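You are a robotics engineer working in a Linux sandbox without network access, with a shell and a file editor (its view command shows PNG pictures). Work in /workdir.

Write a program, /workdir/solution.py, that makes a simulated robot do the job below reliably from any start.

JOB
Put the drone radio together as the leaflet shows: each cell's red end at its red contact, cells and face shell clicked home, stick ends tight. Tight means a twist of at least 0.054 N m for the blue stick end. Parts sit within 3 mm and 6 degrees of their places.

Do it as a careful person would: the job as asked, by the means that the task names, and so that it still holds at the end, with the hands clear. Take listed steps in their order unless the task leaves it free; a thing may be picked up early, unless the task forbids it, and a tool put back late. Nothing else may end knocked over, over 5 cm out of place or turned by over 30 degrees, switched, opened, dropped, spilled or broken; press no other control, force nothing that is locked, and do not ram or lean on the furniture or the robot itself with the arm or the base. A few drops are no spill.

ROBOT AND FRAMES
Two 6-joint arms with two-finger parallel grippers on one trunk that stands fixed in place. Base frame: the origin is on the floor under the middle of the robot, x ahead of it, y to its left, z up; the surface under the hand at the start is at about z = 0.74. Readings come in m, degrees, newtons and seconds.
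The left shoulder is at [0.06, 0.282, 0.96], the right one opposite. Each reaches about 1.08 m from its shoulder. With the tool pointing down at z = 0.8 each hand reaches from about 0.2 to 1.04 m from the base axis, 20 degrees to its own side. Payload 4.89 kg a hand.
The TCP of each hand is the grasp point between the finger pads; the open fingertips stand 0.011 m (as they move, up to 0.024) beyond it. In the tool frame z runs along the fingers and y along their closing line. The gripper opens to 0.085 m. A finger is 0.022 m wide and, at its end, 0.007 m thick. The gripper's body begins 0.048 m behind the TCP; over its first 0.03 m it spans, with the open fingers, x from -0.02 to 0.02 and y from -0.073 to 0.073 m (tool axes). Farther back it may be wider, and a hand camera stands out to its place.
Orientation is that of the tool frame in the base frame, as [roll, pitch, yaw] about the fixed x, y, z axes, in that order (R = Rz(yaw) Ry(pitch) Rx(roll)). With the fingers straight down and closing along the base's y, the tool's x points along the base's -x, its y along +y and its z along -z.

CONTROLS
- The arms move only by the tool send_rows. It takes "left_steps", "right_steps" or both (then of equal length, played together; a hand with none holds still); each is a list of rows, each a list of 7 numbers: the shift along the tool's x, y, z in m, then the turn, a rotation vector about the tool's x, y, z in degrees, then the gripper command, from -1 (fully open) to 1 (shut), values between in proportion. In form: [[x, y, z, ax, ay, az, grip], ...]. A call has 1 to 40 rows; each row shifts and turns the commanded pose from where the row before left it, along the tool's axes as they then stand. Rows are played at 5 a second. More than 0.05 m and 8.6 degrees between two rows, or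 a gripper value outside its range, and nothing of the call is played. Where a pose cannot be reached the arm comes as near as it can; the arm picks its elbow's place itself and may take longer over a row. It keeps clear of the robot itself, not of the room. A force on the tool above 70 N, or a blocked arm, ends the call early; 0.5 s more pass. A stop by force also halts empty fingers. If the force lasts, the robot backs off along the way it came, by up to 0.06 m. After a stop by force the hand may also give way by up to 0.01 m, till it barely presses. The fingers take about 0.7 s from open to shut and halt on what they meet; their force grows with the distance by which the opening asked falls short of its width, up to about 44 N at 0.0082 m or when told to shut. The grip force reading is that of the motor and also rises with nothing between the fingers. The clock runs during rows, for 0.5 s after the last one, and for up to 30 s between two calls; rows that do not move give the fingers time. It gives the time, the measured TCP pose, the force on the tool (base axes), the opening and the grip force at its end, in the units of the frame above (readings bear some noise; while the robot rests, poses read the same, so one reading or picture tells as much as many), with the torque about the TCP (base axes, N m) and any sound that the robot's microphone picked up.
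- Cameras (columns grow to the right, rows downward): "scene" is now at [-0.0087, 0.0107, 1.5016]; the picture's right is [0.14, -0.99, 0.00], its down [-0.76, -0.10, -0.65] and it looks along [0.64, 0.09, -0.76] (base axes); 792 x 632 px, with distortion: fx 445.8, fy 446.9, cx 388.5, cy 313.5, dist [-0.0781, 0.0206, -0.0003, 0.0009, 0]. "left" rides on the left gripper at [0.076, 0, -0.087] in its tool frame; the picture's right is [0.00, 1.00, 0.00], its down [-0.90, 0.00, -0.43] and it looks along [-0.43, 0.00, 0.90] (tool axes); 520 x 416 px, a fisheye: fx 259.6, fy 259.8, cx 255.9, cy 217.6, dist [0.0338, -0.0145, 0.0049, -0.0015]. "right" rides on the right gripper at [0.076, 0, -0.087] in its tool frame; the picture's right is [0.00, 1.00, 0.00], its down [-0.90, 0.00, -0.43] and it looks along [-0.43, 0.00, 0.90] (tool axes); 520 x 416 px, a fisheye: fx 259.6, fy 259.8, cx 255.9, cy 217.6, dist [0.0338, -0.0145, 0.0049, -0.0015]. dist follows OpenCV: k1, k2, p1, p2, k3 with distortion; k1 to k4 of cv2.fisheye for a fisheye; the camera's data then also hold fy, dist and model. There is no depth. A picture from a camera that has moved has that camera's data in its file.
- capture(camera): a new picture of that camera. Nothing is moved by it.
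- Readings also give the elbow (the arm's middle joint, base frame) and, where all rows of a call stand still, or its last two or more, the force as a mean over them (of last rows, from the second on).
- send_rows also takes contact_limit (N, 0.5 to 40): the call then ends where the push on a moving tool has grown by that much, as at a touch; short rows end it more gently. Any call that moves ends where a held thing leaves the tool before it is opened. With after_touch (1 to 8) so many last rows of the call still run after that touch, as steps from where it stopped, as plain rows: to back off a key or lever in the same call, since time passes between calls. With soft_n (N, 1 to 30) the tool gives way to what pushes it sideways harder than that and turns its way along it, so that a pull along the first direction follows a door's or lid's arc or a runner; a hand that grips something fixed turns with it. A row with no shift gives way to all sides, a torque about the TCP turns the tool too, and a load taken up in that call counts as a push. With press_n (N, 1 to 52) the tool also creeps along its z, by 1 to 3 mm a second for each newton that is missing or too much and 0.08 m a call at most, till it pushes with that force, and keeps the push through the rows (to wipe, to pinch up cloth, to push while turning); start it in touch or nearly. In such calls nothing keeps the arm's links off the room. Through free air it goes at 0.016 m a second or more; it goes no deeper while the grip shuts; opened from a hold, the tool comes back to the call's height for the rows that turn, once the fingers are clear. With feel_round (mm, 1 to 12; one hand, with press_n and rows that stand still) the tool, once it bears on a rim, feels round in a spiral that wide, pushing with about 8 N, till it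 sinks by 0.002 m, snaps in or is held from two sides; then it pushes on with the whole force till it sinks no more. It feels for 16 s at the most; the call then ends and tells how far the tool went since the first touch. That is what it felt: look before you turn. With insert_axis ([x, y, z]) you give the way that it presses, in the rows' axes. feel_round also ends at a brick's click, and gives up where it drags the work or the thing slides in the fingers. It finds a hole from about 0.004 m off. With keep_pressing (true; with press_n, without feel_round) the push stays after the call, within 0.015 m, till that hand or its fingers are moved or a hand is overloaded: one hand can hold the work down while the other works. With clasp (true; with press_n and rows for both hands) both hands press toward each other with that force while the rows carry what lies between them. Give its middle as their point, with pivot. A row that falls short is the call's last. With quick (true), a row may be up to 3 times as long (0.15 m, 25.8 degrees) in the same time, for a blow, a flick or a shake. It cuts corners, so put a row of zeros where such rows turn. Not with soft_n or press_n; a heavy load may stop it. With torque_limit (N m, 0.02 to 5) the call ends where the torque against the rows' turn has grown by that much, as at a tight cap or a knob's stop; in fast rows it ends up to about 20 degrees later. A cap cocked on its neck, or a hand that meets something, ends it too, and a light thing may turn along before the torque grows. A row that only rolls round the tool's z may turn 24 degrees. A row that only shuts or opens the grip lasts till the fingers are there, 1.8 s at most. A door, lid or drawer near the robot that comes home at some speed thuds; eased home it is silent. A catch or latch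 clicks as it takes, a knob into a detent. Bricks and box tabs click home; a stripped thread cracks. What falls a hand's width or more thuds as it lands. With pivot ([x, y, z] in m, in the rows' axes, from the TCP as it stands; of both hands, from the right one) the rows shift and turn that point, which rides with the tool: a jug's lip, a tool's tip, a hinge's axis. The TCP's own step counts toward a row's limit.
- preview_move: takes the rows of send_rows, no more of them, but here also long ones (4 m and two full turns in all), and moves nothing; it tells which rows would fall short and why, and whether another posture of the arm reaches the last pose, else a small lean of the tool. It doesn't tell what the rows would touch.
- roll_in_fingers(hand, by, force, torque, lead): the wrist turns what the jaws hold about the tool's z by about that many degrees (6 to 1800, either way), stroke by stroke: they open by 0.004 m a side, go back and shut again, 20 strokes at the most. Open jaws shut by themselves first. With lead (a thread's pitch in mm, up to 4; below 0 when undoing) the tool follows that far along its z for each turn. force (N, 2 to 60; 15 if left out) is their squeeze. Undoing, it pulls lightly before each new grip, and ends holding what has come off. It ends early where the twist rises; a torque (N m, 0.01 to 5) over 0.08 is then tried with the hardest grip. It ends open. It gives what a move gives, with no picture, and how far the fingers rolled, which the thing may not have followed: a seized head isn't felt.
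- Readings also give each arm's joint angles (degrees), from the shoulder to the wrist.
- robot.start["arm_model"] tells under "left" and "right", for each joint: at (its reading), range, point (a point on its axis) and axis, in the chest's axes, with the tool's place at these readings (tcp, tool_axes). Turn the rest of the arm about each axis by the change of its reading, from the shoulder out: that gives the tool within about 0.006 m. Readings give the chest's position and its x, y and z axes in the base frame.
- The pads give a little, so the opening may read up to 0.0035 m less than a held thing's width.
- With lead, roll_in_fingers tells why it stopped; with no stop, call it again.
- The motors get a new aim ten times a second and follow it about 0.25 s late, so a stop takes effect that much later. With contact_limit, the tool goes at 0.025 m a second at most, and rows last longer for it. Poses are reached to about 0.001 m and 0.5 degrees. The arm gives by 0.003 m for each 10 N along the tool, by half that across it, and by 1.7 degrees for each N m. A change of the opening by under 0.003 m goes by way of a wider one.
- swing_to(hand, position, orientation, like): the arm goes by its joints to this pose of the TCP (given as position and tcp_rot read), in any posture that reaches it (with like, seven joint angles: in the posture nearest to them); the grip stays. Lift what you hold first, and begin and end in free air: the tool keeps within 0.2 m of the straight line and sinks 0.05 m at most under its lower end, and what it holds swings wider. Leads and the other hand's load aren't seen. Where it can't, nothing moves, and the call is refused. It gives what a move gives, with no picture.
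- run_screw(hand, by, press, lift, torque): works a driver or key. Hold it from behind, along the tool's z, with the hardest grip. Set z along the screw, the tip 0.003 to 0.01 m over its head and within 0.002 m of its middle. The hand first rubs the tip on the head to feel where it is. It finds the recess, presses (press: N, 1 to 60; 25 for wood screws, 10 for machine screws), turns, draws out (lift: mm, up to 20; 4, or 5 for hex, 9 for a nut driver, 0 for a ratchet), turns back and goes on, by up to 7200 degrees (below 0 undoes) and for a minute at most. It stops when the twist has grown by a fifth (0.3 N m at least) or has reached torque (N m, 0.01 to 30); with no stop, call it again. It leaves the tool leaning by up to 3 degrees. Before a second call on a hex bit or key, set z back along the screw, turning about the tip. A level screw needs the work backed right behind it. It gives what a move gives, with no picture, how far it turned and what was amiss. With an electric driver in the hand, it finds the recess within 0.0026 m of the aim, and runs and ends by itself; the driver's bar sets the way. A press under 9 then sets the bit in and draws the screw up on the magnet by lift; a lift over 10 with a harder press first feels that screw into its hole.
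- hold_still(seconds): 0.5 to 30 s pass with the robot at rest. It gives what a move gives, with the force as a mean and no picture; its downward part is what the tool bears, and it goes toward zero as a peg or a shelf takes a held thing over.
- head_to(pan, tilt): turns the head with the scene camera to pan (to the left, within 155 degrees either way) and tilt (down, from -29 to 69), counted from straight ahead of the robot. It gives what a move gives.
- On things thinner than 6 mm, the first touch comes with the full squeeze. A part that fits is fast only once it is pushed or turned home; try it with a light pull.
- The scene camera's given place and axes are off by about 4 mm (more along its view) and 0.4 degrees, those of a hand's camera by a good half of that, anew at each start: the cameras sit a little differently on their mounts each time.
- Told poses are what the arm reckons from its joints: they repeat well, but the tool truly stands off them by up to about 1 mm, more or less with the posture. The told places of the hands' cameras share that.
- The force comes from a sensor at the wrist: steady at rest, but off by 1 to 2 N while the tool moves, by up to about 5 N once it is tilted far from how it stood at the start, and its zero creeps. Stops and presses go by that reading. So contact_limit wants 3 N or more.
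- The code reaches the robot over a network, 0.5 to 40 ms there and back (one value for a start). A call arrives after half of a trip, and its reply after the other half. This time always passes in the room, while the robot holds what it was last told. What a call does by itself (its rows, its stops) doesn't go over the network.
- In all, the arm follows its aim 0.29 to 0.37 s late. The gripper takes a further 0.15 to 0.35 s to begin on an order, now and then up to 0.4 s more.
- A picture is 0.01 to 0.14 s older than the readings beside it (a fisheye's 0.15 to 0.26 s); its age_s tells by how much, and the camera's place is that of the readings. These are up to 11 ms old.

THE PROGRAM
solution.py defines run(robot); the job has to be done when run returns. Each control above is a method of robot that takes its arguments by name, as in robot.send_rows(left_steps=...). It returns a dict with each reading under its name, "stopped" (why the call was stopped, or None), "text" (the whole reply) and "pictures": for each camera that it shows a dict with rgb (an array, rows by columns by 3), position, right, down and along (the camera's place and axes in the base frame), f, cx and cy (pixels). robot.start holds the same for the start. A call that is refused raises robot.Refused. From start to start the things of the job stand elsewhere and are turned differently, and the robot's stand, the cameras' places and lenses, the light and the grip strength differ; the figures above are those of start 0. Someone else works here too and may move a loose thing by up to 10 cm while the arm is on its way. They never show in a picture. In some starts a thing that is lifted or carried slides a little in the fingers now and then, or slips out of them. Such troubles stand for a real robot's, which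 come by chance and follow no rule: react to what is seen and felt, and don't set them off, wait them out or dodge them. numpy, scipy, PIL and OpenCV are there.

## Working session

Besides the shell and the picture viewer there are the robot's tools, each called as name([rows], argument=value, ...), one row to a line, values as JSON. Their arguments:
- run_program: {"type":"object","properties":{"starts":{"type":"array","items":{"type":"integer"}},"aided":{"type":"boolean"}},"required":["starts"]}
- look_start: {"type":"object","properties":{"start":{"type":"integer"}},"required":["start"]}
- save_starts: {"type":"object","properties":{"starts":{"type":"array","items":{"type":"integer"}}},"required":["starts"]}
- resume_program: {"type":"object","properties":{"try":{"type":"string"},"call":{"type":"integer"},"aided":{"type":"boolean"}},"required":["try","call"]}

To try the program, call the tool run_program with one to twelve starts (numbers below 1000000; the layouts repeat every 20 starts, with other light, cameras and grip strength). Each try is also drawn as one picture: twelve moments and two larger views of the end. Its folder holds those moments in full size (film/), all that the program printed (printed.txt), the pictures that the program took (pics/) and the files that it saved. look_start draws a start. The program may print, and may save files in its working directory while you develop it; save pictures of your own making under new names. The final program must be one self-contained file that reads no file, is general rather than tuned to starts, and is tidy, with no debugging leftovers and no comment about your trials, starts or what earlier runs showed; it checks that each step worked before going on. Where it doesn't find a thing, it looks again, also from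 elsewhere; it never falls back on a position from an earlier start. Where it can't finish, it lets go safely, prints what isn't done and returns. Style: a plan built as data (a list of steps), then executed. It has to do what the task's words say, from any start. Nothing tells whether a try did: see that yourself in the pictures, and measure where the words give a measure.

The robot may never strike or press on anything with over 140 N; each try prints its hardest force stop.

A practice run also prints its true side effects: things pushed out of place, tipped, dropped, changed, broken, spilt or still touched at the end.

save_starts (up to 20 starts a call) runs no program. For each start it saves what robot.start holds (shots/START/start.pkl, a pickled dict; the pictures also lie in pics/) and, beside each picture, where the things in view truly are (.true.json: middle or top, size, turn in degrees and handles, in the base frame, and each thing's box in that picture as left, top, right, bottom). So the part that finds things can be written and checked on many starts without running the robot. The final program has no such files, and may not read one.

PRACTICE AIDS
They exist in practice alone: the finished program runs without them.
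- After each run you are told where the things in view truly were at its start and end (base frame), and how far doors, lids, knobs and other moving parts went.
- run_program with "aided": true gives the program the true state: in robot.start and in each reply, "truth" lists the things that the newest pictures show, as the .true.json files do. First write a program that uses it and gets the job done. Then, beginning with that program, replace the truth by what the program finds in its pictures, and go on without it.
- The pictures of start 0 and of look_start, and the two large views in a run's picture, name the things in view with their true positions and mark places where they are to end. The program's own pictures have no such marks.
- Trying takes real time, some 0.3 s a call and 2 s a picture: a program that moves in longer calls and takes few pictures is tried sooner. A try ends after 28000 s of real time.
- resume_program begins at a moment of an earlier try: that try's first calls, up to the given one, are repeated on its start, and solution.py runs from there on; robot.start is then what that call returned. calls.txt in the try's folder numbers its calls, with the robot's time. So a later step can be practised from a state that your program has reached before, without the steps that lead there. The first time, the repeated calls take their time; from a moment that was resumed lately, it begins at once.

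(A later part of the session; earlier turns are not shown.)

```bash
cd /workdir && cat src/d_kinds.py src/a_geom.py
```

```text
# ---------------------------------------------------------------------------------------------
# The kinds of part
# ---------------------------------------------------------------------------------------------

@dataclass(eq=False)
class Kind:
    """A kind of part: how it looks, how it lies and how it is taken."""
    name: str
    model: Model
    shades: tuple           # the shades that tell it from other things
    grain: float            # resolution of the search for it
    tile: float             # width of that search's tiles, over the camera's height
    level: float            # height of its telling features when it rests
    attitudes: list         # the ways in which it normally rests
    tumbles: list           # the other ways in which it may lie after a fall
    freedom: tuple          # doubt in a pose found by that search, see fit()
    rating: float = 0.0     # the least rating of a true sighting from close by
    spins: tuple = (0,)     # turns about its z that leave it the same
    jaws: tuple = ()        # bearings about its z along which the fingers can close on it
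    spans: tuple = ()       # its widths between the fingers along its x, y and z, in millimetres
    play: float = 0.0       # by how much more they open to take it
    pinch: float = 0.0      # the place on its z that is pinched ...
    depth: float = 0.0      # ... how far the fingertips reach beyond that ...
    slack: float = 0.0      # ... and by how much they may fall short


def headings(step, lean=0, span=360):
    return [turn('yz', (lean, heading)) for heading in np.arange(0, span, step)]


QUARTERS, ALL_ROUND = (0, 90, 180, 270), tuple(range(0, 360, 15))
ON_TABLE = (10, 10, 0.02, 0.02, 0.02, 6)
ANYHOW = (8, 8, 8, 15, 15, 15)
EXPOSURE = 0.15     # the share of its outline that a fallen part has to show

BACK = Kind('back shell', BACK_SHELL, (BLACK, GREEN), 4 * MM, 3, 7 * MM, headings(10), [], ON_TABLE)
FACE = Kind('face shell', FACE_SHELL, (WHITE, BLACK), 3 * MM, 3, 20 * MM, headings(10), [], ON_TABLE,
            rating=0.4, jaws=QUARTERS,
            spans=(12, 22, 34), play=14 * MM, pinch=28 * MM, depth=6 * MM, slack=3 * MM)
CELLS = Kind('cell', CELL, (GREEN, RED), 2 * MM, 0.5, 9 * MM, headings(15, 90),
             headings(45, 60) + headings(45, 120) + headings(360) + headings(360, 180),
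             (8, 8, 4, 10, 10, 10), rating=0.45, jaws=None,
             spans=(18, 18, 65), play=14 * MM, pinch=0, depth=7 * MM, slack=4 * MM)
GIMBALS = Kind('gimbal', GIMBAL, (BLACK, WHITE), 1.5 * MM, 0.3, 26 * MM, headings(15, span=90),
               headings(30, 90) + headings(45, 25) + headings(45, 140), ON_TABLE, rating=0.38, spins=QUARTERS, jaws=QUARTERS,
               spans=(40, 40, 45), play=14 * MM, pinch=15 * MM, depth=5.5 * MM, slack=6 * MM)
ENDS = Kind('stick end', STICK_END, (BLUE,), 1.5 * MM, 0.3, 10 * MM, headings(360),
            headings(30, 90) + headings(360, 180), (8, 8, 5, 0.02, 0.02, 0.02),
            rating=0.55, spins=ALL_ROUND, jaws=None,
            spans=(14, 14, 18), play=12 * MM, pinch=11 * MM, depth=7 * MM, slack=8.5 * MM)

Part = namedtuple('Part', 'kind pose')


def body_of(part):
    return Body(part.kind.model, part.pose)


def least_resemblance(pose, patches):
    scores = np.array([patch.resemblance(pose) for patch in patches])
    return np.nanmin(scores) if np.isfinite(scores).any() else 0.0


def overlap(kind, pose, views, known):
    """The least resemblance over those views that show the part."""
    return least_resemblance(pose, [Patch(kind, view, middle_of(kind, pose), known) for view in views])


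def rate(kind, pose, views, known, freedom, axes=np.eye(3), exposure=0.0):
    """Refines the pose of a part and rates, from 0 to 1, how well the views bear it out.

    exposure is the share of its outline that has to show for a full rating.
    """
    pose, quality, edges = fit([(kind.model, np.eye(4))], pose, views, freedom, known, axes)
    sunk = TABLE - pose[2, 3] - kind.model.lowest(pose[:3, :3])
    due = exposure * len(views) * len(kind.model.outline(np.ones(3))[0])
    rating = quality * overlap(kind, pose, views, known) * ramp(sunk, 12 * MM, 5 * MM)
    return rating * min(1, (edges + 1) / (due + 1)) ** 2, pose


def guesses_after_fall(kind, pose, views, known):
    """The likeliest poses of a part that the first view shows, at any height and in any attitude."""
    middle = middle_of(kind, pose)
    sight = unit(middle - views[0].pose[:3, 3])
    patches = [Patch(kind, view, middle, known, 30 * MM, 1) for view in views[:2]]
    merit = functools.partial(least_resemblance, patches=patches)

    def climb(pose, steps):
        """Shifts a pose for as long as its resemblance grows."""
        best = merit(pose)
        for step, shift in itertools.product(steps, (sight, *np.eye(3)[:2])):
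            for sign in (1, -1):
                while (trial := merit(shifted(pose, sign * step * shift))) > best:
                    best, pose = trial, shifted(pose, sign * step * shift)
        return best, pose

    pose = max((shifted(pose, sight * rise / sight[2]) for rise in np.arange(-4, 42, 4) * MM), key=merit)
    middle = middle_of(kind, pose)
    poses = [frame(middle - rotation @ kind.model.middle, rotation)
             for rotation in kind.tumbles + kind.attitudes[::3]]
    poses = sorted(poses, key=merit, reverse=True)[:16]
    climbed = [climb(other, (6 * MM, 2 * MM)) for other in poses + [pose]]
    return [pose, *poses[:3]] + [other for _, other in sorted(climbed, key=lambda pair: -pair[0])[:4]]


def sightings(kind, views, area, known, fallen=False, most=6):
    """Where two or more views agree on a kind of part, as (rating, pose), best first."""
    attitudes = kind.attitudes + (kind.tumbles if fallen else [])
    source = {id(pose): (score, pose, view) for view in views
              for score, pose in spot(kind, view, area, attitudes, known)}
    rated = []
    for _, pose in distinct(kind, [found[:2] for found in source.values()])[:most]:
        first = source[id(pose)][2]
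        rest = [view for view in views if view is not first and view.sees(middle_of(kind, pose)[None])[0]]
        seeing = [first] + sorted(rest, key=lambda view: apart(view.pose, pose))[:2]
        if rest and fallen:
            rated += [rate(kind, guess, seeing, known, ANYHOW, exposure=EXPOSURE)
                      for guess in guesses_after_fall(kind, pose, seeing, known)]
        elif rest:
            rated.append(rate(kind, pose, seeing, known, kind.freedom))
    kept = []
    for rating, pose in sorted(rated, key=lambda pair: -pair[0]):
        bodies = [*known, *(Body(kind.model, other) for _, other in kept)]
        if clearance(bodies, middle_of(kind, pose)[None])[0] > 4 * MM:
            kept.append((rating, pose))
    return kept


def hole_first(pose, views):
    """The pose of a stick end, turned end for end if the views show its dark hole at the head."""
    turned = pose @ frame(2 * STICK_END.middle, turn('x', 180))
    circle = np.array([rotation[:, 0] for rotation in headings(30)])
    evidence = 0
    for view, (foot, sign) in itertools.product(views, ((pose, 1), (turned, -1))):
        squareness = foot[:3, 2] @ unit(foot[:3, 3] - view.pose[:3, 3])
        centre, rim = (view.sample(view.image, view.project(apply(foot, circle * radius)))[:, 2] + 1
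                       for radius in (1 * MM, 4.2 * MM))
        evidence += sign * ramp(squareness, 0.45, 0.9) * (0.65 - centre.min() / np.median(rim))
    return turned if evidence < 0 else pose


# ---------------------------------------------------------------------------------------------
# Ways to hold a part
# ---------------------------------------------------------------------------------------------

LEANS = (-30, 60)   # how far the tool can lean near the table, with its camera down and up


def top_of(part, up=UP):
    """The direction of a part that points up when it is mounted; for a cell, that nearest to up."""
    axis = part.pose[:3, 2]
    return unit(up - axis * (axis @ up) + [1e-6, 0, 0]) if part.kind is CELLS else axis


def width_of(held):
    """The width between the fingers of a part whose pose is given in the tool frame."""
    return held.kind.spans[np.abs(held.pose[1, :3]).argmax()] * MM


def righting(held):
    """The tool's lean for setting a held part down, and the quarter turns that it is then off."""
    top = top_of(held, -UP)
    if abs(top[1]) > 0.7:
        return 0, 2
    tilt = np.degrees(np.arctan2(top[0], -top[2]))
    quarters = next(n for n in (0, 1, -1, 2, -2) if LEANS[0] - 15 <= tilt - 90 * n <= LEANS[1] + 15)
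    return np.clip(tilt - 90 * quarters, *LEANS), abs(quarters)


def closing_lines(part):
    """The directions along which the fingers can close on a part as it lies."""
    kind, axes = part.kind, part.pose[:3, :3]
    if kind.jaws is None and abs(axes[2, 2]) < np.cos(np.radians(8)):
        lines = [unit(np.cross(UP, axes[:, 2])), axes[:, 2]]
        lines += [-line for line in lines]
    else:
        lines = [axes @ turn('z', angle)[:, 0] for angle in kind.jaws or ALL_ROUND]
    return [line for line in lines if abs(line[2]) < 0.5]


def pinches(part):
    """Poses of the tool that pinch a part, each with the price of its being out of the ordinary."""
    kind, pose = part
    for line in closing_lines(part):
        down, top = unit(line * line[2] - UP), top_of(part)
        tilt = np.degrees(np.arctan2(np.cross(top, down) @ line, -down @ top)) * (abs(top @ line) < 0.7)
        crosswise = kind is CELLS and abs(line @ pose[:3, 2]) < 0.5
        for lean in {np.clip(tilt, -30, 30), *([-30, -15, 0, 15, 30] if abs(tilt) > 10 else [])}:
            along = Rotation.from_rotvec(line * lean, degrees=True).apply(down)
            axes = np.column_stack([np.cross(line, along), line, along])
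            held = Part(kind, inverse(frame(rotation=axes)) @ pose)
            width = width_of(held)
            price = abs(wrap(tilt - lean)) / 8 + 8 * righting(held)[1] + width / MM / kind.spans[0]
            for place, aside in itertools.product((0, 12, -12, 24, -24) if crosswise else (0,), (0, 4, -4, 8, -8)):
                pinch = frame(apply(pose, UP * (kind.pinch + place * MM)), axes)
                yield (price + (abs(place) + abs(aside)) / 2,
                       pinch @ frame([aside * MM, 0, kind.depth - fingertip_depth(width)]))


def setting(held, seat):
    """The pose of the tool that puts a held part at a seat, with the camera towards the robot."""
    kind, in_tool = held
    if kind is CELLS:
        along, down = in_tool[:3, 2], -top_of(held, -UP)
        return seat @ inverse(frame(in_tool[:3, 3], np.column_stack([down, np.cross(along, down), along])))
    tools = [seat @ frame(rotation=turn('z', spin)) @ inverse(in_tool) for spin in kind.spins]
    return min(tools, key=lambda tool: abs(heading_of(tool)))


"""Puts the drone radio together: cells, gimbals, face shell and stick ends.

The parts are found by matching solid models of them to the cameras' pictures. Poses are
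4 x 4 matrices in the base frame, lengths are metres and angles degrees unless noted.
"""
import functools
import itertools
from collections import namedtuple
from dataclasses import dataclass, field

import cv2
import numpy as np
from scipy.spatial.transform import Rotation

MM = 0.001
TABLE = 0.740
UP = np.array([0.0, 0.0, 1.0])


# ---------------------------------------------------------------------------------------------
# Frames
# ---------------------------------------------------------------------------------------------

def turn(axes, degrees):
    return Rotation.from_euler(axes, degrees, degrees=True).as_matrix()


def frame(origin=(0.0, 0.0, 0.0), rotation=np.eye(3)):
    pose = np.eye(4)
    pose[:3, :3], pose[:3, 3] = rotation, origin
    return pose


def inverse(pose):
    return frame(-pose[:3, :3].T @ pose[:3, 3], pose[:3, :3].T)


def apply(pose, points):
    return np.asarray(points) @ pose[:3, :3].T + pose[:3, 3]


def shifted(pose, shift):
    return frame(pose[:3, 3] + shift, pose[:3, :3])


def at_height(pose, z):
    return shifted(pose, UP * (z - pose[2, 3]))


def nudged(pose, twist, axes=np.eye(3)):
    """The pose shifted by twist[:3] and turned about its origin by twist[3:] (radians)."""
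    spin = Rotation.from_rotvec(axes @ twist[3:]).as_matrix()
    return frame(pose[:3, 3] + axes @ twist[:3], spin @ pose[:3, :3])


def unit(vectors):
    return vectors / np.maximum(np.linalg.norm(vectors, axis=-1, keepdims=True), 1e-12)


def angle_between(a, b):
    return np.degrees(np.arccos(np.clip(unit(a) @ unit(b), -1, 1)))


def bearing(vector):
    return np.degrees(np.arctan2(vector[1], vector[0]))


def wrap(degrees):
    return (degrees + 180) % 360 - 180


def apart(a, b):
    """Horizontal distance between the origins of two poses."""
    return np.linalg.norm(a[:2, 3] - b[:2, 3])


def ramp(values, zero, one):
    return np.clip((values - zero) / (one - zero), 0, 1)
```

```bash
cd /workdir && cat src/b_models.py src/e_hand.py
```

```text
# ---------------------------------------------------------------------------------------------
# Solid models
# ---------------------------------------------------------------------------------------------

# Where two finishes meet, the one listed first tells how the edge looks: its side is the higher
# one in the given mix of red, green and blue. Polished steel mirrors its surroundings.
FINISHES = ('red', 'green', 'blue', 'ring', 'steel', 'black', 'white', 'none')
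RED, GREEN, BLUE, RING, STEEL, BLACK, WHITE, NONE = range(len(FINISHES))
EDGE_MIX = np.array([[1, -1, 0], [-1, 1, 0], [-1, 0, 1], [0, 0, 1], [0, 0, 0], [-1, 0, 0],
                     [0, 0, 1], [0, 0, 0]], np.float32)
SHADES = (RED, GREEN, BLUE, BLACK, WHITE)
SHADE_OF = np.array([RED, GREEN, BLUE, WHITE, STEEL, BLACK, WHITE, NONE])

# A gimbal's polished ring shows white where it faces up.
ON_ITS_SIDE = np.array([RED, GREEN, BLUE, STEEL, RING, BLACK, WHITE, NONE])

SKIN = 0.5 * MM  # by how much the parts are bigger than they look

Solid = namedtuple('Solid', 'finish round centre half traced')


def box(finish, x, y, half_x, half_y, bottom, top, traced=True):
    """A box, in millimetres. The outline of a traced solid is used to measure poses."""
    return Solid(finish, False, np.array([x, y, (bottom + top) / 2]) * MM,
                 np.array([half_x, half_y, (top - bottom) / 2]) * MM, traced)


def rod(finish, x, y, radius, bottom, top, traced=True):
    """An upright cylinder, in millimetres."""
    return box(finish, x, y, radius, radius, bottom, top, traced)._replace(round=True)


class Model:
    """A union of boxes and cylinders."""

    def __init__(self, solids, spacing=1.5 * MM):
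        self.solids, self.spacing = solids, spacing
        self.finish = np.array([s.finish for s in solids])
        self.round = np.array([s.round for s in solids])
        self.centres = np.array([s.centre for s in solids])
        self.halves = np.array([s.half for s in solids])
        low, high = (self.centres - self.halves).min(0), (self.centres + self.halves).max(0)
        self.middle, self.half = (low + high) / 2, (high - low) / 2
        self.radius = np.linalg.norm(self.half)
        self.creases = [line for s in solids if s.traced for line in self._creases(s)]

    def _line(self, middle, direction, half):
        steps = np.linspace(-half, half, max(1, int(2 * half / self.spacing)) + 2)[1:-1]
        return middle + steps[:, None] * direction, np.tile(direction, (len(steps), 1))

    def _creases(self, solid):
        axes = np.eye(3)
        if solid.round:
            count = max(12, int(2 * np.pi * solid.half[0] / self.spacing))
            angles = np.linspace(0, 2 * np.pi, count, endpoint=False)
            out = np.column_stack([np.cos(angles), np.sin(angles), 0 * angles])
            for side in (1, -1) if solid.half[2] > 0.3 * MM else (1,):
                yield solid.centre + solid.half * (out + side * UP), np.cross(UP, out)
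            return
        for along in np.flatnonzero(solid.half > 0.9 * self.spacing):
            first, second = np.delete(axes, along, axis=0)
            for one, other in itertools.product((1, -1), (1, -1) if solid.half[2] > 0.3 * MM else (1,)):
                middle = solid.centre + solid.half * (one * first + other * second)
                yield self._line(middle, axes[along], 0.92 * solid.half[along])

    def outline(self, eye):
        """Points and tangents of all edges that may show from a point of the model's frame."""
        lines = list(self.creases)
        for solid in self.solids:
            offset = (eye - solid.centre)[:2]
            distance = np.linalg.norm(offset)
            if solid.round and solid.traced and solid.half[2] > 2 * MM and distance > solid.half[0]:
                for side in (1, -1):
                    angle = np.arctan2(offset[1], offset[0])
                    angle += side * np.arccos(solid.half[0] / distance)
                    middle = solid.centre + solid.half * [np.cos(angle), np.sin(angle), 0]
                    lines.append(self._line(middle, UP, solid.half[2]))
        return [np.concatenate(column) for column in zip(*lines)]

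    def cast(self, eye, rays):
        """Distance and finish that each unit ray from the eye meets first."""
        depth, finish = np.full(len(rays), np.inf), np.full(len(rays), NONE)
        ahead = rays @ (self.middle - eye)
        close = np.flatnonzero(np.sum((self.middle - eye) ** 2) - ahead ** 2 < self.radius ** 2)
        rays = np.where(np.abs(rays[close]) < 1e-9, 1e-9, rays[close])
        offset = eye - self.centres
        enter, leave = np.zeros((len(rays), len(offset))), np.inf
        for axis in range(3):
            middle = np.outer(1 / rays[:, axis], -offset[:, axis])
            spread = np.outer(1 / np.abs(rays[:, axis]), self.halves[:, axis])
            enter, leave = np.maximum(enter, middle - spread), np.minimum(leave, middle + spread)
        if self.round.any():
            flat = offset[self.round, :2]
            a, b = np.sum(rays[:, :2] ** 2, 1)[:, None], rays[:, :2] @ flat.T
            c = np.sum(flat ** 2, 1) - self.halves[self.round, 0] ** 2
            root = np.sqrt(np.maximum(b * b - a * c, 0))
            enter[:, self.round] = np.maximum(enter[:, self.round], (-b - root) / a)
            leave[:, self.round] = np.minimum(leave[:, self.round], (-b + root) / a)
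        enter[enter >= leave] = np.inf
        depth[close] = enter.min(1)
        finish[close] = np.where(np.isfinite(depth[close]), self.finish[enter.argmin(1)], NONE)
        return depth, finish

    def lowest(self, rotation):
        """The height of the lowest point over the origin when the model is so turned."""
        halves = np.abs(rotation[2]) * self.halves
        reach = np.where(self.round, np.hypot(halves[:, 0], halves[:, 1]) + halves[:, 2], halves.sum(1))
        return np.min(self.centres @ rotation[2] - reach) - SKIN

    def lattice(self, count=5):
        """Points that fill the bounds of the solids, so many along each edge."""
        steps = np.array(list(itertools.product(np.linspace(-1, 1, count), repeat=3)))
        return (self.centres[:, None] + self.halves[:, None] * steps).reshape(-1, 3)

    def distance(self, points):
        """Distance of each point from the model; negative inside."""
        offset = np.abs(points[:, None] - self.centres)
        excess = offset - self.halves
        radial = np.hypot(offset[..., 0], offset[..., 1]) - self.halves[:, 0]
        excess[:, self.round, 0], excess[:, self.round, 1] = radial[:, self.round], -1
        outside = np.linalg.norm(np.maximum(excess, 0), axis=-1)
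        return (outside + np.minimum(excess.max(-1), 0)).min(1)


Body = namedtuple('Body', 'model pose')


def cast(bodies, eye, rays):
    """Distance, finish and index of the body that each ray meets first."""
    depth, finish = np.full(len(rays), np.inf), np.full(len(rays), NONE)
    owner = np.full(len(rays), -1)
    for index, (model, pose) in enumerate(bodies):
        hit, hit_finish = model.cast(apply(inverse(pose), eye), rays @ pose[:3, :3])
        if model is GIMBAL and pose[2, 2] < 0.7:
            hit_finish = ON_ITS_SIDE[hit_finish]
        first = hit < depth
        depth[first], finish[first], owner[first] = hit[first], hit_finish[first], index
    return depth, finish, owner


def clearance(bodies, points):
    """Distance of each point from the nearest of the bodies."""
    gaps = [model.distance(apply(inverse(pose), points)) for model, pose in bodies]
    return np.min(gaps, axis=0) if gaps else np.full(len(points), np.inf)


def back_shell_model():
    """x runs along the shell towards the cells' red contacts, y towards the antenna."""
    solids = [box(BLACK, 0, 0, 84.6, 58.6, 0, 3.7, False), box(GREEN, 0, 21, 19.9, 28.9, 3.7, 5.4),
              box(BLACK, 0, 65, 4, 6, 3, 11, False), box(BLACK, 0, 75.5, 20, 4.5, 2, 12, False)]
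    solids += [box(BLACK, x, y, half, half, 5.4, 6.2) for x, y, half in
               ((0, 20, 6), (-10, 40, 3), (9, 39, 2.5), (-8, 2, 2), (10, 2, 2))]
    for side in (1, -1):
        bay, pocket = 40 * side, 48 * side
        solids += [box(BLACK, 83.5 * side, 0, 1.5, 54, 3.7, 13),
                   box(BLACK, 0, 57.5 * side, 80, 1.5, 3.7, 13),
                   box(RED, bay + 10, -31, 5.2, 1.7, 3.7, 3.9),
                   box(RED, bay + 10, -31, 1.7, 5.2, 3.7, 3.9),
                   box(RED, bay + 34.6, -31, 1.6, 6.1, 3.7, 21.7),
                   box(STEEL, bay - 34.5, -31, 1.5, 6, 3.7, 22, False)]
        for end in (1, -1):
            solids += [rod(BLACK, 80 * side, 54 * end, 5, 3.7, 13, False),
                       box(BLACK, pocket + 22 * end, 22, 1.7, 23.3, 3.7, 10.85, end != side),
                       box(BLACK, pocket, 22 + 21.8 * end, 23.3, 1.5, 3.7, 11, False),
                       box(BLACK, bay + 22 * end, -31, 2.5, 12, 3.7, 8, False),
                       box(BLACK, bay + 22 * end, -41.5, 2.5, 1.5, 3.7, 20, False),
                       box(BLACK, bay + 22 * end, -20.5, 2.5, 1.5, 3.7, 20, False)]
    return Model(solids, 2 * MM)


def face_shell_model():
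    """The axes are those of the back shell; the lug in the middle is its handle."""
    solids = [box(WHITE, 0, 0, 85, 54, 0.5, 20), box(WHITE, 0, 0, 80, 59, 0.5, 20),
              box(STEEL, 0, 0, 6, 11, 20, 34, False),
              box(BLACK, 0, -36, 26.8, 13.8, 20, 20.1),
              box(STEEL, 0, -36, 23.5, 10.7, 20, 20.2, False)]
    for side in (1, -1):
        solids.append(rod(BLACK, 48 * side, 22, 18.3, 20, 20.05, False))
        solids += [rod(WHITE, 80 * side, y, 5, 0.5, 20, False) for y in (54, -54)]
        solids += [rod(BLACK, x * side, y, 3.9, 20, 21.4) for x, y in ((42, -28), (42, -43), (58, -35))]
    return Model(solids, 2 * MM)


BACK_SHELL = back_shell_model()
FACE_SHELL = face_shell_model()
CELL = Model([rod(GREEN, 0, 0, 8.7, -32.3, 19.5), rod(RED, 0, 0, 8.7, 19.5, 32.2),
              rod(STEEL, 0, 0, 7, -32.4, -32, False), rod(STEEL, 0, 0, 3.5, 32, 33, False)])
GIMBAL = Model([box(BLACK, 0, 0, 19.9, 19.9, 0.6, 21.1), rod(STEEL, 0, 0, 18, 21.1, 29.7, False),
                rod(STEEL, 0, 0, 18.05, 21.1, 21.2), rod(RING, 0, 0, 18.1, 29.7, 29.9),
                rod(BLACK, 0, 0, 14.35, 29.9, 30.15), rod(STEEL, 0, 0, 2.2, 30, 45, False)])
STICK_END = Model([rod(BLUE, 0, 0, 6.05, 0.7, 13), rod(BLUE, 0, 0, 6.4, 13, 15.6, False),
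                   rod(BLUE, 0, 0, 6.85, 15.6, 17.6)], 1 * MM)


def fingertip_depth(gap):
    """How far the fingertips stand beyond the TCP at an opening."""
    return np.interp(gap / MM, (0, 21, 32, 42, 64, 85), (24, 24.2, 23.2, 22, 17.7, 10.7)) * MM


def gripper_model(gap):
    """Fingers, their links and the palm, in the tool frame."""
    inner, tip = gap / 2 / MM, fingertip_depth(gap) / MM
    solids = [box(NONE, 0, 0, 38, 40, -110, -62, False)]
    for side in (1, -1):
        solids += [box(NONE, 0, side * (inner + 3.8), 11.3, 4, tip - 40, tip, False),
                   box(NONE, 0, side * (inner + 11), 7, 4, tip - 40, tip - 11, False),
                   box(NONE, 0, side * (inner + 11), 14, 9, tip - 60, tip - 36, False),
                   box(NONE, 0, side * (inner + 28), 14, 10, tip - 70, tip - 42, False),
                   box(NONE, 0, side * (inner / 4 + 40), 20, 24, -85, tip - 60, False)]
    return Model(solids)


@functools.lru_cache(maxsize=None)
def gripper_points(gap):
    """Points on the gripper, its camera and the wrist, in the tool frame."""
    behind = Model([box(NONE, 68, 0, 28, 22, -112, -76), box(NONE, 0, 0, 42, 42, -260, -110)])
    return np.r_[gripper_model(gap).lattice(), behind.lattice()]


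# ---------------------------------------------------------------------------------------------
# Hands
# ---------------------------------------------------------------------------------------------

CAMERA_MOUNT = frame((0.0756, 0, -0.0872), turn('zy', (90, -25.46)))
SHOULDERS = {'left': (0.06, 0.42, 0.96), 'right': (0.06, -0.42, 0.96)}   # on the first joint's axis
ARM_OFFSET, WRIST_LENGTH, HAND_LENGTH = 0.1335, 0.1, 0.242
STILL = np.zeros(6)
OPEN = 0.085
REACH = 0.795
WRIST_RANGE = 168

Posture = namedtuple('Posture', 'swing twist stretch height')


class Setback(Exception):
    """An attempt at a step went wrong; another may be made."""


def tool_rotation(heading, lean=np.zeros(3)):
    """Fingers down and camera looking along a heading, then leaned by a rotation vector."""
    return Rotation.from_rotvec(lean, degrees=True).as_matrix() @ turn('xyz', (180, 0, 180 + heading))


def lean_of(tool):
    return unit(np.cross(-UP, tool[:3, 2])) * angle_between(-UP, tool[:3, 2])


def heading_of(tool):
    return bearing(Rotation.from_rotvec(-lean_of(tool), degrees=True).apply(-tool[:3, 0]))


class Hand:
    """One arm with its gripper and camera. aim is the commanded pose of the tool."""

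    def __init__(self, robot, side):
        self.robot, self.side = robot, side
        self.shoulder = np.array(SHOULDERS[side])
        self.camera = Camera()
        self.calibrated = False
        self.grip = -1.0
        self.held = None    # a part in the fingers, with its pose in the tool frame
        self.lost = None    # a part that has left them, with the pose at which it did
        self.sounds = ''
        self._read(robot.start)
        self.aim = self.pose

    def _read(self, reply):
        side = self.side
        self.pose = frame(reply[side + '_position'], turn('xyz', reply[side + '_tcp_rot']))
        self.gap = reply[side + '_finger_gap']
        self.force = np.array(reply.get(side + '_mean force') or reply[side + '_contact_force'])
        self.torque = np.array(reply[side + '_ft_torque'])
        self.stopped = reply.get('stopped') or ('out of reach' in reply.get('text', '') and 'out of reach')
        self.sounds += ' '.join(line for line in reply.get('text', '').splitlines()
                                if line.startswith('heard'))

    def call(self, control, resync=False, **arguments):
        reply = getattr(self.robot, control)(**arguments)
        self._read(reply)
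        if resync or self.stopped:
            self.aim = self.pose
        if self.held and ('left the tool' in (self.stopped or '') or self.gap < 5 * MM):
            self.held, self.lost = None, Part(self.held.kind, self.pose @ self.held.pose)
            raise Setback(f'the {self.lost.kind.name} slipped out of the fingers')
        return reply

    def send(self, rows, **options):
        """Plays rows of shifts and turns. Tells whether they all ran."""
        for first in range(0, len(rows), 40):
            steps = [[*map(float, row), self.grip] for row in rows[first:first + 40]]
            self.call('send_rows', resync='press_n' in options,
                      **{self.side + '_steps': steps}, **options)
            if self.stopped:
                return False
        return True

    def posture(self, tool):
        """How the arm stands at a pose of the tool."""
        wrist = apply(tool, -UP * HAND_LENGTH) - self.shoulder
        offset = np.copysign(ARM_OFFSET, self.shoulder[1])
        swing = bearing(wrist) + np.degrees(np.arcsin(np.clip(offset / np.hypot(*wrist[:2]), -1, 1)))
        across = turn('z', swing)[:, 1]
        ahead = unit(np.cross(tool[:3, 2], across))
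        forearm = wrist - WRIST_LENGTH * ahead + offset * across
        return Posture(swing, angle_between(ahead, -tool[:3, 0]), np.linalg.norm(forearm),
                       self.shoulder[2] + forearm[2] - TABLE)

    def reaches(self, tool):
        posture = self.posture(tool)
        return posture.twist < WRIST_RANGE and posture.stretch < REACH and posture.height > 0.12

    def winding(self, tool):
        """The heading of a pose of the tool, as the wrist comes to it from the middle of its range."""
        swing = self.posture(tool).swing
        return swing + wrap(heading_of(tool) - swing)

    def rows_to(self, goal, step):
        """Rows along a straight line, with the wrist turning the way that its range allows."""
        start = self.aim
        first, last = self.winding(start), self.winding(goal)
        shift, lean = goal[:3, 3] - start[:3, 3], lean_of(goal) - lean_of(start)
        count = int(max(np.linalg.norm(shift) / step, (abs(last - first) + np.linalg.norm(lean)) / 8)) + 1
        rows = []
        if np.allclose(start, goal, atol=5e-5):
            return rows
        for part in np.arange(1, count + 1) / count:
            rotation = tool_rotation(first + part * (last - first), lean_of(start) + part * lean)
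            change = inverse(self.aim) @ frame(start[:3, 3] + part * shift, rotation)
            spin = Rotation.from_matrix(change[:3, :3]).as_rotvec(degrees=True)
            row = np.r_[np.round(change[:3, 3], 4), np.round(spin, 2)]
            self.aim = self.aim @ frame(row[:3], Rotation.from_rotvec(row[3:], degrees=True).as_matrix())
            rows.append(row)
        return rows

    def move(self, *goals, step=0.03):
        """Moves through free air, from goal to goal, and comes to rest."""
        rows = [row for goal in goals for row in self.rows_to(goal, step)]
        if not self.send(rows + [STILL] * 4):
            raise Setback(f'the {self.side} arm was stopped: {self.stopped}')
        if np.linalg.norm(self.pose[:3, 3] - goals[-1][:3, 3]) > 6 * MM:
            self.aim = self.pose
            raise Setback(f'the {self.side} arm fell short')

    def feel(self, goal, limit, step=2 * MM):
        """Moves slowly until the push has grown by a limit. Tells whether it got there freely."""
        return self.send(self.rows_to(goal, step) + [STILL] * 2, contact_limit=limit)

    def travel(self, goal, height, frontier):
        """Goes up, over and down. Beyond the frontier, an x, it only goes straight in and out."""
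        goals = [goal]
        turning = abs(self.winding(goal) - self.winding(self.aim)) + angle_between(self.aim[:3, 2], goal[:3, 2])
        if apart(self.aim, goal) > 0.05 or turning > 30:
            first, last = (at_height(pose, max(height, pose[2, 3])) for pose in (self.aim, goal))
            inside = [shifted(pose, [min(0, frontier - pose[0, 3]), 0, 0]) for pose in (first, last)]
            goals = [first, *inside, last, goal]
        elif goal[2, 3] > self.aim[2, 3]:
            goals = [at_height(self.aim, goal[2, 3]), goal]
        self.move(*goals, step=0.025 if self.held else 0.04)

    def overhang(self):
        """How far the fingers, or what they hold, reach below the TCP."""
        if not self.held:
            return fingertip_depth(0)
        model, pose = body_of(self.held)
        return apply(pose, model.middle)[2] + np.abs(pose[2, :3]) @ model.half

    def open(self, gap):
        self.held = None
        self.grip = float(np.clip(1 - 2 * gap / OPEN, -1, 1))
        self.send([STILL])

    def shut(self):
        self.open(0)

    @property
    def pinching(self):
        return self.grip == 1

    def mean_torque(self, readings):
        """The torque about the vertical, averaged against the sensor's noise."""
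        torques = []
        for _ in range(readings):
            self.send([STILL])
            torques.append(self.torque[2])
        return np.mean(torques)

    def look(self):
        """A picture. Its camera's place also tells best where the tool has come to."""
        picture = self.robot.capture(camera=self.side)['pictures'][self.side]
        self.aim = self.pose = camera_pose(picture) @ inverse(CAMERA_MOUNT)
        return View(picture, self.camera, [Body(gripper_model(self.gap), self.pose)])
```

```bash
cd /workdir && cat src/z_dev.py x_inject.py tfall.py mkcases.py rs.sh so.sh tr.sh ed.py; grep -h twists runs/027_*/out.txt | cut -c1-150
```

```text
# ---- development wrapper (not part of the final program) ----
import pickle as _pk, time as _tm, traceback as _tb, sys as _sys, builtins as _bi
def _ps(T):
    return f"{np.round(T[:3,3]*1000,1).tolist()} {np.round(Rotation.from_matrix(T[:3,:3]).as_euler('zyx',degrees=True),1).tolist() if abs(T[2,2])>0.9 else np.round(T[:3,2],3).tolist()}"
class _Rec:
    def __init__(s,robot,out):
        s.r=robot; s.start=robot.start; s.Refused=robot.Refused; s.log=[]; s.out=out
    def __getattr__(s,name):
        def f(**k):
            if _tm.time()-_T0>3300: raise RuntimeError('dev time limit')
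            r=getattr(s.r,name)(**k)
            q={a:b for a,b in r.items()}
            if 'pictures' in q: q['pictures']={c:{**p,'rgb':cv2.imencode('.png',p['rgb'])[1].tobytes()} for c,p in q['pictures'].items()}
            s.log.append((name,k,q)); n=len(s.log)
            fr=_sys._getframe(1); st=[]
            while fr is not None and len(st)<4:
                if fr.f_code.co_name not in('call','send','wrapped','<listcomp>'): st.append(fr.f_code.co_name)
                fr=fr.f_back
            who='<'.join(st[:3])
            if name=='capture':
                tr=[f"{t['name'][-6:]}{np.round(np.array(t['centre'])*1000).astype(int).tolist()}y{t['yaw']:.0f}t{t['tilt']}" for t in r.get('truth') or [] if any(w in t['name'] for w in('shell','lithium','gimbal','stick end'))]
                _bi.print(f"#{n} capture {k['camera']} {who}",file=s.out,flush=True)
                if tr: _bi.print('   T',' '.join(tr).replace(', ',','),file=s.out,flush=True)
            else:
                h=k.get('hand') or ('left' if 'left_steps' in k else 'right' if 'right_steps' in k else getattr(_sys._getframe(1).f_locals.get('self'),'side','left'))
                known=('time','left_','right_','chest','head pan','left joints allow','right joints allow')
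                ex=' | '.join(l for l in r['text'].split('\n') if not l.startswith(known)).replace("the force on the tool changed by as much as was asked; the commanded pose now lies on the row's line, as far along as the tool got",'TOUCH')
                op={a:(len(b) if a.endswith('steps') else b) for a,b in k.items()}
                if h+'_position' in r:
                    _bi.print(f"#{n} t{r['time']:.0f} {who} {name if name!='send_rows' else ''}{list(op.values())} {h[0]} p{np.round(np.array(r[h+'_position'])*1000,1).tolist()} r{r[h+'_tcp_rot']} F{r.get(h+'_mean force') or r[h+'_contact_force']} Tz{r[h+'_ft_torque'][2]} g{r[h+'_finger_gap']*1000:.1f}/{r[h+'_grasp_force']:.0f} {ex}".replace(', ',','),file=s.out,flush=True)
                else: _bi.print(f"#{n} {name} {ex}",file=s.out,flush=True)
            return r
        return f
_run=run
_T0=_tm.time()
_out=None
def dbg(*a): _bi.print('  ',*a,file=_out,flush=True)
def print(*a,**k):
    dbg('!!!',*a)
_fit=fit
def fit(parts,pose,views,*a,**k):
    f=_fit(parts,pose,views,*a,**k); fr=_sys._getframe(1)
    names=[]
    while fr is not None: names.append(fr.f_code.co_name); fr=fr.f_back
    if 'sightings' not in names and 'spot_radio' not in names and 'weigh_up' not in names:
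        nm={id(BACK_SHELL):'back',id(FACE_SHELL):'face',id(CELL):'cell',id(GIMBAL):'gimbal',id(STICK_END):'end'}.get(id(list(parts)[0][0]),'?')
        dbg('fit',names[0],nm,len(views),_ps(f.pose),'d',np.round((f.pose[:3,3]-pose[:3,3])*1000,1).tolist(),'%.1fdeg'%np.degrees(Rotation.from_matrix(pose[:3,:3].T@f.pose[:3,:3]).magnitude()),'q%.2f'%f[1])
    return f
_sightings=sightings
def sightings(kind,views,area,known,fallen=False,most=6):
    r=_sightings(kind,views,area,known,fallen,most)
    dbg('sight',kind.name,len(views),'fallen' if fallen else '',' ; '.join(f"{a:.2f} {np.round(middle_of(kind,p)*1000).astype(int).tolist()} {np.round(p[:3,2],2).tolist() if p[2,2]<0.995 else ''}" for a,p in r[:3]))
    return r
def run(robot):
    global _out
    _out=open('out.txt','w'); rec=_Rec(robot,_out); t=_tm.time()
    try: (globals().get('experiment') or _run)(rec)
    except Exception:
        _tb.print_exc(file=_out); _bi.print('CRASH',_tb.format_exc()[-300:])
    finally:
        dbg('real time',round(_tm.time()-t),'cpu',round(_tm.process_time()))
        st=dict(robot.start); st.pop('pictures',None)
        _pk.dump((st,rec.log),open('log.pkl','wb'))
_bring=Job.bring; _dropped={}; _rng=None
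DROP_KINDS=('cell','gimbal','face shell','stick end')
def _bring2(self,hand,step):
    global _rng
    if _rng is None: _rng=np.random.default_rng(int(self.radio[0,3]*1e7))
    if step.name not in _dropped and step.kind.name in DROP_KINDS:
        tool=self.setting_for(hand,step); _dropped[step.name]=1
        h=self.carrying_height(hand,tool)+hand.overhang(); hand.move(at_height(hand.aim,h))
        f=_rng.uniform(0.05,1.0); a=hand.aim
        w0,w1=hand.winding(a),hand.winding(tool)
        hand.move(tool_at(a[:3,3]+f*(tool-a)[:3,3],h,w0+f*(w1-w0)))
        dbg('!!! DROP',step.name,round(f,2),_ps(hand.pose@hand.held.pose))
        g=float(1-2*(hand.gap+0.01)/OPEN)
        hand.robot.send_rows(**{hand.side+'_steps':[[0,0,0,0,0,0,g]]*3})
        hand.send([STILL]*5)
    _bring(self,hand,step)
Job.bring=_bring2
import sys,time; sys.path.insert(0,'/workdir')
from lg import *
from multiprocessing import Pool
cv2.setNumThreads(1)
KN={k.name:k for k in (CELLS,GIMBALS,FACE,ENDS)}
def setup(c):
    cam=Camera(*c['cam']); vs=[vw(p,cam) for p in c['pics']]
    return KN[c['name']],vs,[Body(BACK_SHELL,c['radio'])]+[Body(PLAN[k].kind.model,c['radio']@PLAN[k].seat) for k in c['mounted']]
def one(c):
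    k,vs,B=setup(c); t0=time.time()
    f=sightings(k,vs,around(c['xy'],NEARBY),B,most=4)+sightings(k,vs,around(c['xy'],NEARBY),B,True,4); f.sort(key=lambda p:-p[0])
    f=[(r,p) for r,p in f if all(np.linalg.norm(middle_of(k,p)-u['centre'])>0.012 for u in c['others'])]
    r,p=f[0] if f else (0,np.eye(4)); e=np.linalg.norm(middle_of(k,p)-c['truth']['centre'])*1000
    tilt=np.degrees(np.arccos(np.clip(p[2,2],-1,1)))
    wrong=max([q for q,u in f if np.linalg.norm(middle_of(k,u)-c['truth']['centre'])>0.02],default=0)
    return r/k.rating,e,tilt,time.time()-t0,wrong/k.rating
if __name__=='__main__':
    C=pickle.load(open(sys.argv[1],'rb')); idx=[i for i,c in enumerate(C) if len(sys.argv)<3 or c['name'].startswith(sys.argv[2])]
    R=np.array(Pool(2).map(one,[C[i] for i in idx],1))
    for i,r in zip(idx,R):
        c=C[i]
        if r[0]<1.2 or r[1]>4 or r[4]>0.8: print(i,c['run'][-3:],c['name'],c['ids'],np.round(np.array(c['truth']['centre'])*1000).astype(int),'t',c['truth']['tilt'],'->',r)
    print(len(R),'found',np.sum((R[:,0]>1)&(R[:,1]<5)),'wrong',np.sum((R[:,0]>1)&(R[:,1]>=5)),'median',np.median(R,0))
import sys,re; sys.path.insert(0,'/workdir')
from st import *
NAMES={'cell':'lithium cell','gimbal':'stick gimbal','face shell':'radio face shell','stick end':'blue stick end'}
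cases=[]
for d in sorted(sum([glob.glob(f'/workdir/runs/{p}*') for p in sys.argv[2:]],[])):
    n=d.split('/')[-1]; lines=open(d+'/out.txt').read().split('\n'); todo=[]; caps=[]; last=None; hot=False
    for l in lines:
        m=re.match(r'#(\d+) capture (\w+)',l)
        if m: caps.append((int(m[1]),m[2]))
        if 'fit measure_radio' in l or 'fit calibrate' in l:
            if float(l.split('q')[-1])>0.53: m=re.findall(r'\[(.*?)\]',l); last=(*np.array(eval(m[0]))[:2]/1000,eval(m[1])[0])
        m=re.match(r'   sight (cell|gimbal|face shell|stick end) 2 fallen(.*)',l)
        if m and caps[-1][1]=='left': todo.append((m[1],caps[-2][0],caps[-1][0],last,m[2][:6]))
    if not todo: continue
    L,P,V,cam,R=prep(n,firstradio(n)); seen={}
    for name,a,b,rad,old in todo:
        T=P[b][3]; Rr=frame((rad[0],rad[1],TABLE),turn('z',rad[2])); xy=V[b].tool[:2,3]
        sh=[t for t in T if t['name']=='radio back shell']
        if sh and sh[0]['centre'][2]>0.753: continue
        mounted=[]; loose=[]
        for t in T:
            if t['name'] not in NAMES.values(): continue
            st=[k for k,s in enumerate(PLAN) if NAMES[s.kind.name]==t['name'] and np.linalg.norm(middle_of(s.kind,Rr@s.seat)-t['centre'])<0.004 and (t['tilt']<4 or s.kind is CELLS)]
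            (mounted.append(st[0]) if st else loose.append(t))
        tg=[t for t in loose if t['name']==NAMES[name] and np.abs(np.array(t['centre'][:2])-xy).max()<0.1]
        if not tg: continue
        t=min(tg,key=lambda t:np.linalg.norm(np.array(t['centre'][:2])-xy)); key=(name,tuple(np.round(np.array(t['centre'])*200)),tuple(np.round(V[b].tool[:3,3]*50)))
        if key in seen: continue
        seen[key]=1
        cases.append(dict(run=n,name=name,ids=(a,b),pics=[P[a][:3],P[b][:3]],cam=(cam.hue,cam.correction),radio=Rr,mounted=mounted,truth=t,others=[u for u in tg if u is not t],xy=xy,old=old))
pickle.dump(cases,open(sys.argv[1],'wb')); print(len(cases),{k:sum(c['name']==k for c in cases) for k in NAMES})
#!/bin/bash
# rs.sh RUN : short story of each start
for d in /workdir/runs/$1*; do echo "== $(basename $d)"; grep '!!!\|real time\|Error' $d/out.txt | sed 's/   !!! //; s/mount the //; s/tighten the/T/; s/ out of the fingers//; s/\] \[.*/]/; s/, /,/g' | cut -c1-${2:-75} | uniq -c | sed 's/^ *1 //; s/^ *//' | tr '\n' '|'; echo; done
#!/bin/bash
# so.sh RUN [awk start pattern] [lines]
f=$(ls -d /workdir/runs/$1* | tail -1)/out.txt
grep -v '^   T' $f | grep -v 'capture\|move<travel<go\|move<park' | awk -v p="${2:-.}" '$0~p{f=1} f' | head -${3:-60} | sed 's/<perform//; s/, /,/g' | cut -c1-${4:-200}
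#!/bin/bash
# tr.sh RUN NAMEPATTERN [n]: how the truth of a thing changed, with the setbacks between
f=$(ls -d /workdir/runs/$1* | tail -1)/out.txt
awk -v w="$2" '/^#/{c=$1} /!!!/{sub(/ *!!! /,""); sub(/mount the /,""); print c, substr($0,1,60); next} /^   T/{s=""; for(i=1;i<=NF;i++) if($i ~ w) s=s" "$i; if(s!=p && s!="") {print c s; p=s}}' $f | head -${3:-40}
def sub(f,a,b,n=1):
    f='/workdir/src/'+[x for x in __import__('os').listdir('/workdir/src') if x.startswith(f)][0]
    s=open(f).read(); assert s.count(a)>=1,(f,a); assert n==0 or s.count(a)==n,(f,a,s.count(a)); open(f,'w').write(s.replace(a,b))
def between(f,a,b,new):
    f='/workdir/src/'+[x for x in __import__('os').listdir('/workdir/src') if x.startswith(f)][0]
    s=open(f).read(); i=s.index(a); j=s.index(b,i+1) if b else len(s); open(f,'w').write(s[:i]+new+s[j:])
   twists [0.    0.063 0.08  0.063 0.09  0.088] F 0.014
   twists [0.    0.043 0.073 0.086] F 0.014
   twists [0.    0.053 0.063 0.076 0.083] F 0.0141
   twists [0.    0.059 0.084 0.059 0.064 0.092 0.102] F 0.0141
   twists [0.    0.045 0.063 0.058 0.09  0.062 0.05  0.055 0.078 0.068] F 0.014
   twists [0.    0.046 0.044 0.046 0.024 0.054 0.048 0.061 0.034 0.024] F 0.014
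   twists [0.    0.06  0.034 0.052 0.07  0.045 0.054 0.037 0.032 0.045] F 0.014
   twists [0.    0.052 0.065 0.062 0.048 0.062 0.055 0.068 0.052 0.042] F 0.014
   twists [0.    0.082 0.094] F 0.0139
   twists [0.    0.075 0.084] F 0.0139
   twists [0.    0.068 0.083 0.096] F 0.014
   twists [0.    0.074 0.082] F 0.014
   twists [0.    0.079 0.096] F 0.014
   twists [0.    0.05  0.064 0.08  0.08 ] F 0.014
   twists [0.    0.072 0.082] F 0.014
   twists [0.    0.074 0.084] F 0.014
   twists [0.    0.083 0.088] F 0.0139
   twists [0.    0.019 0.072 0.075] F 0.0139
```

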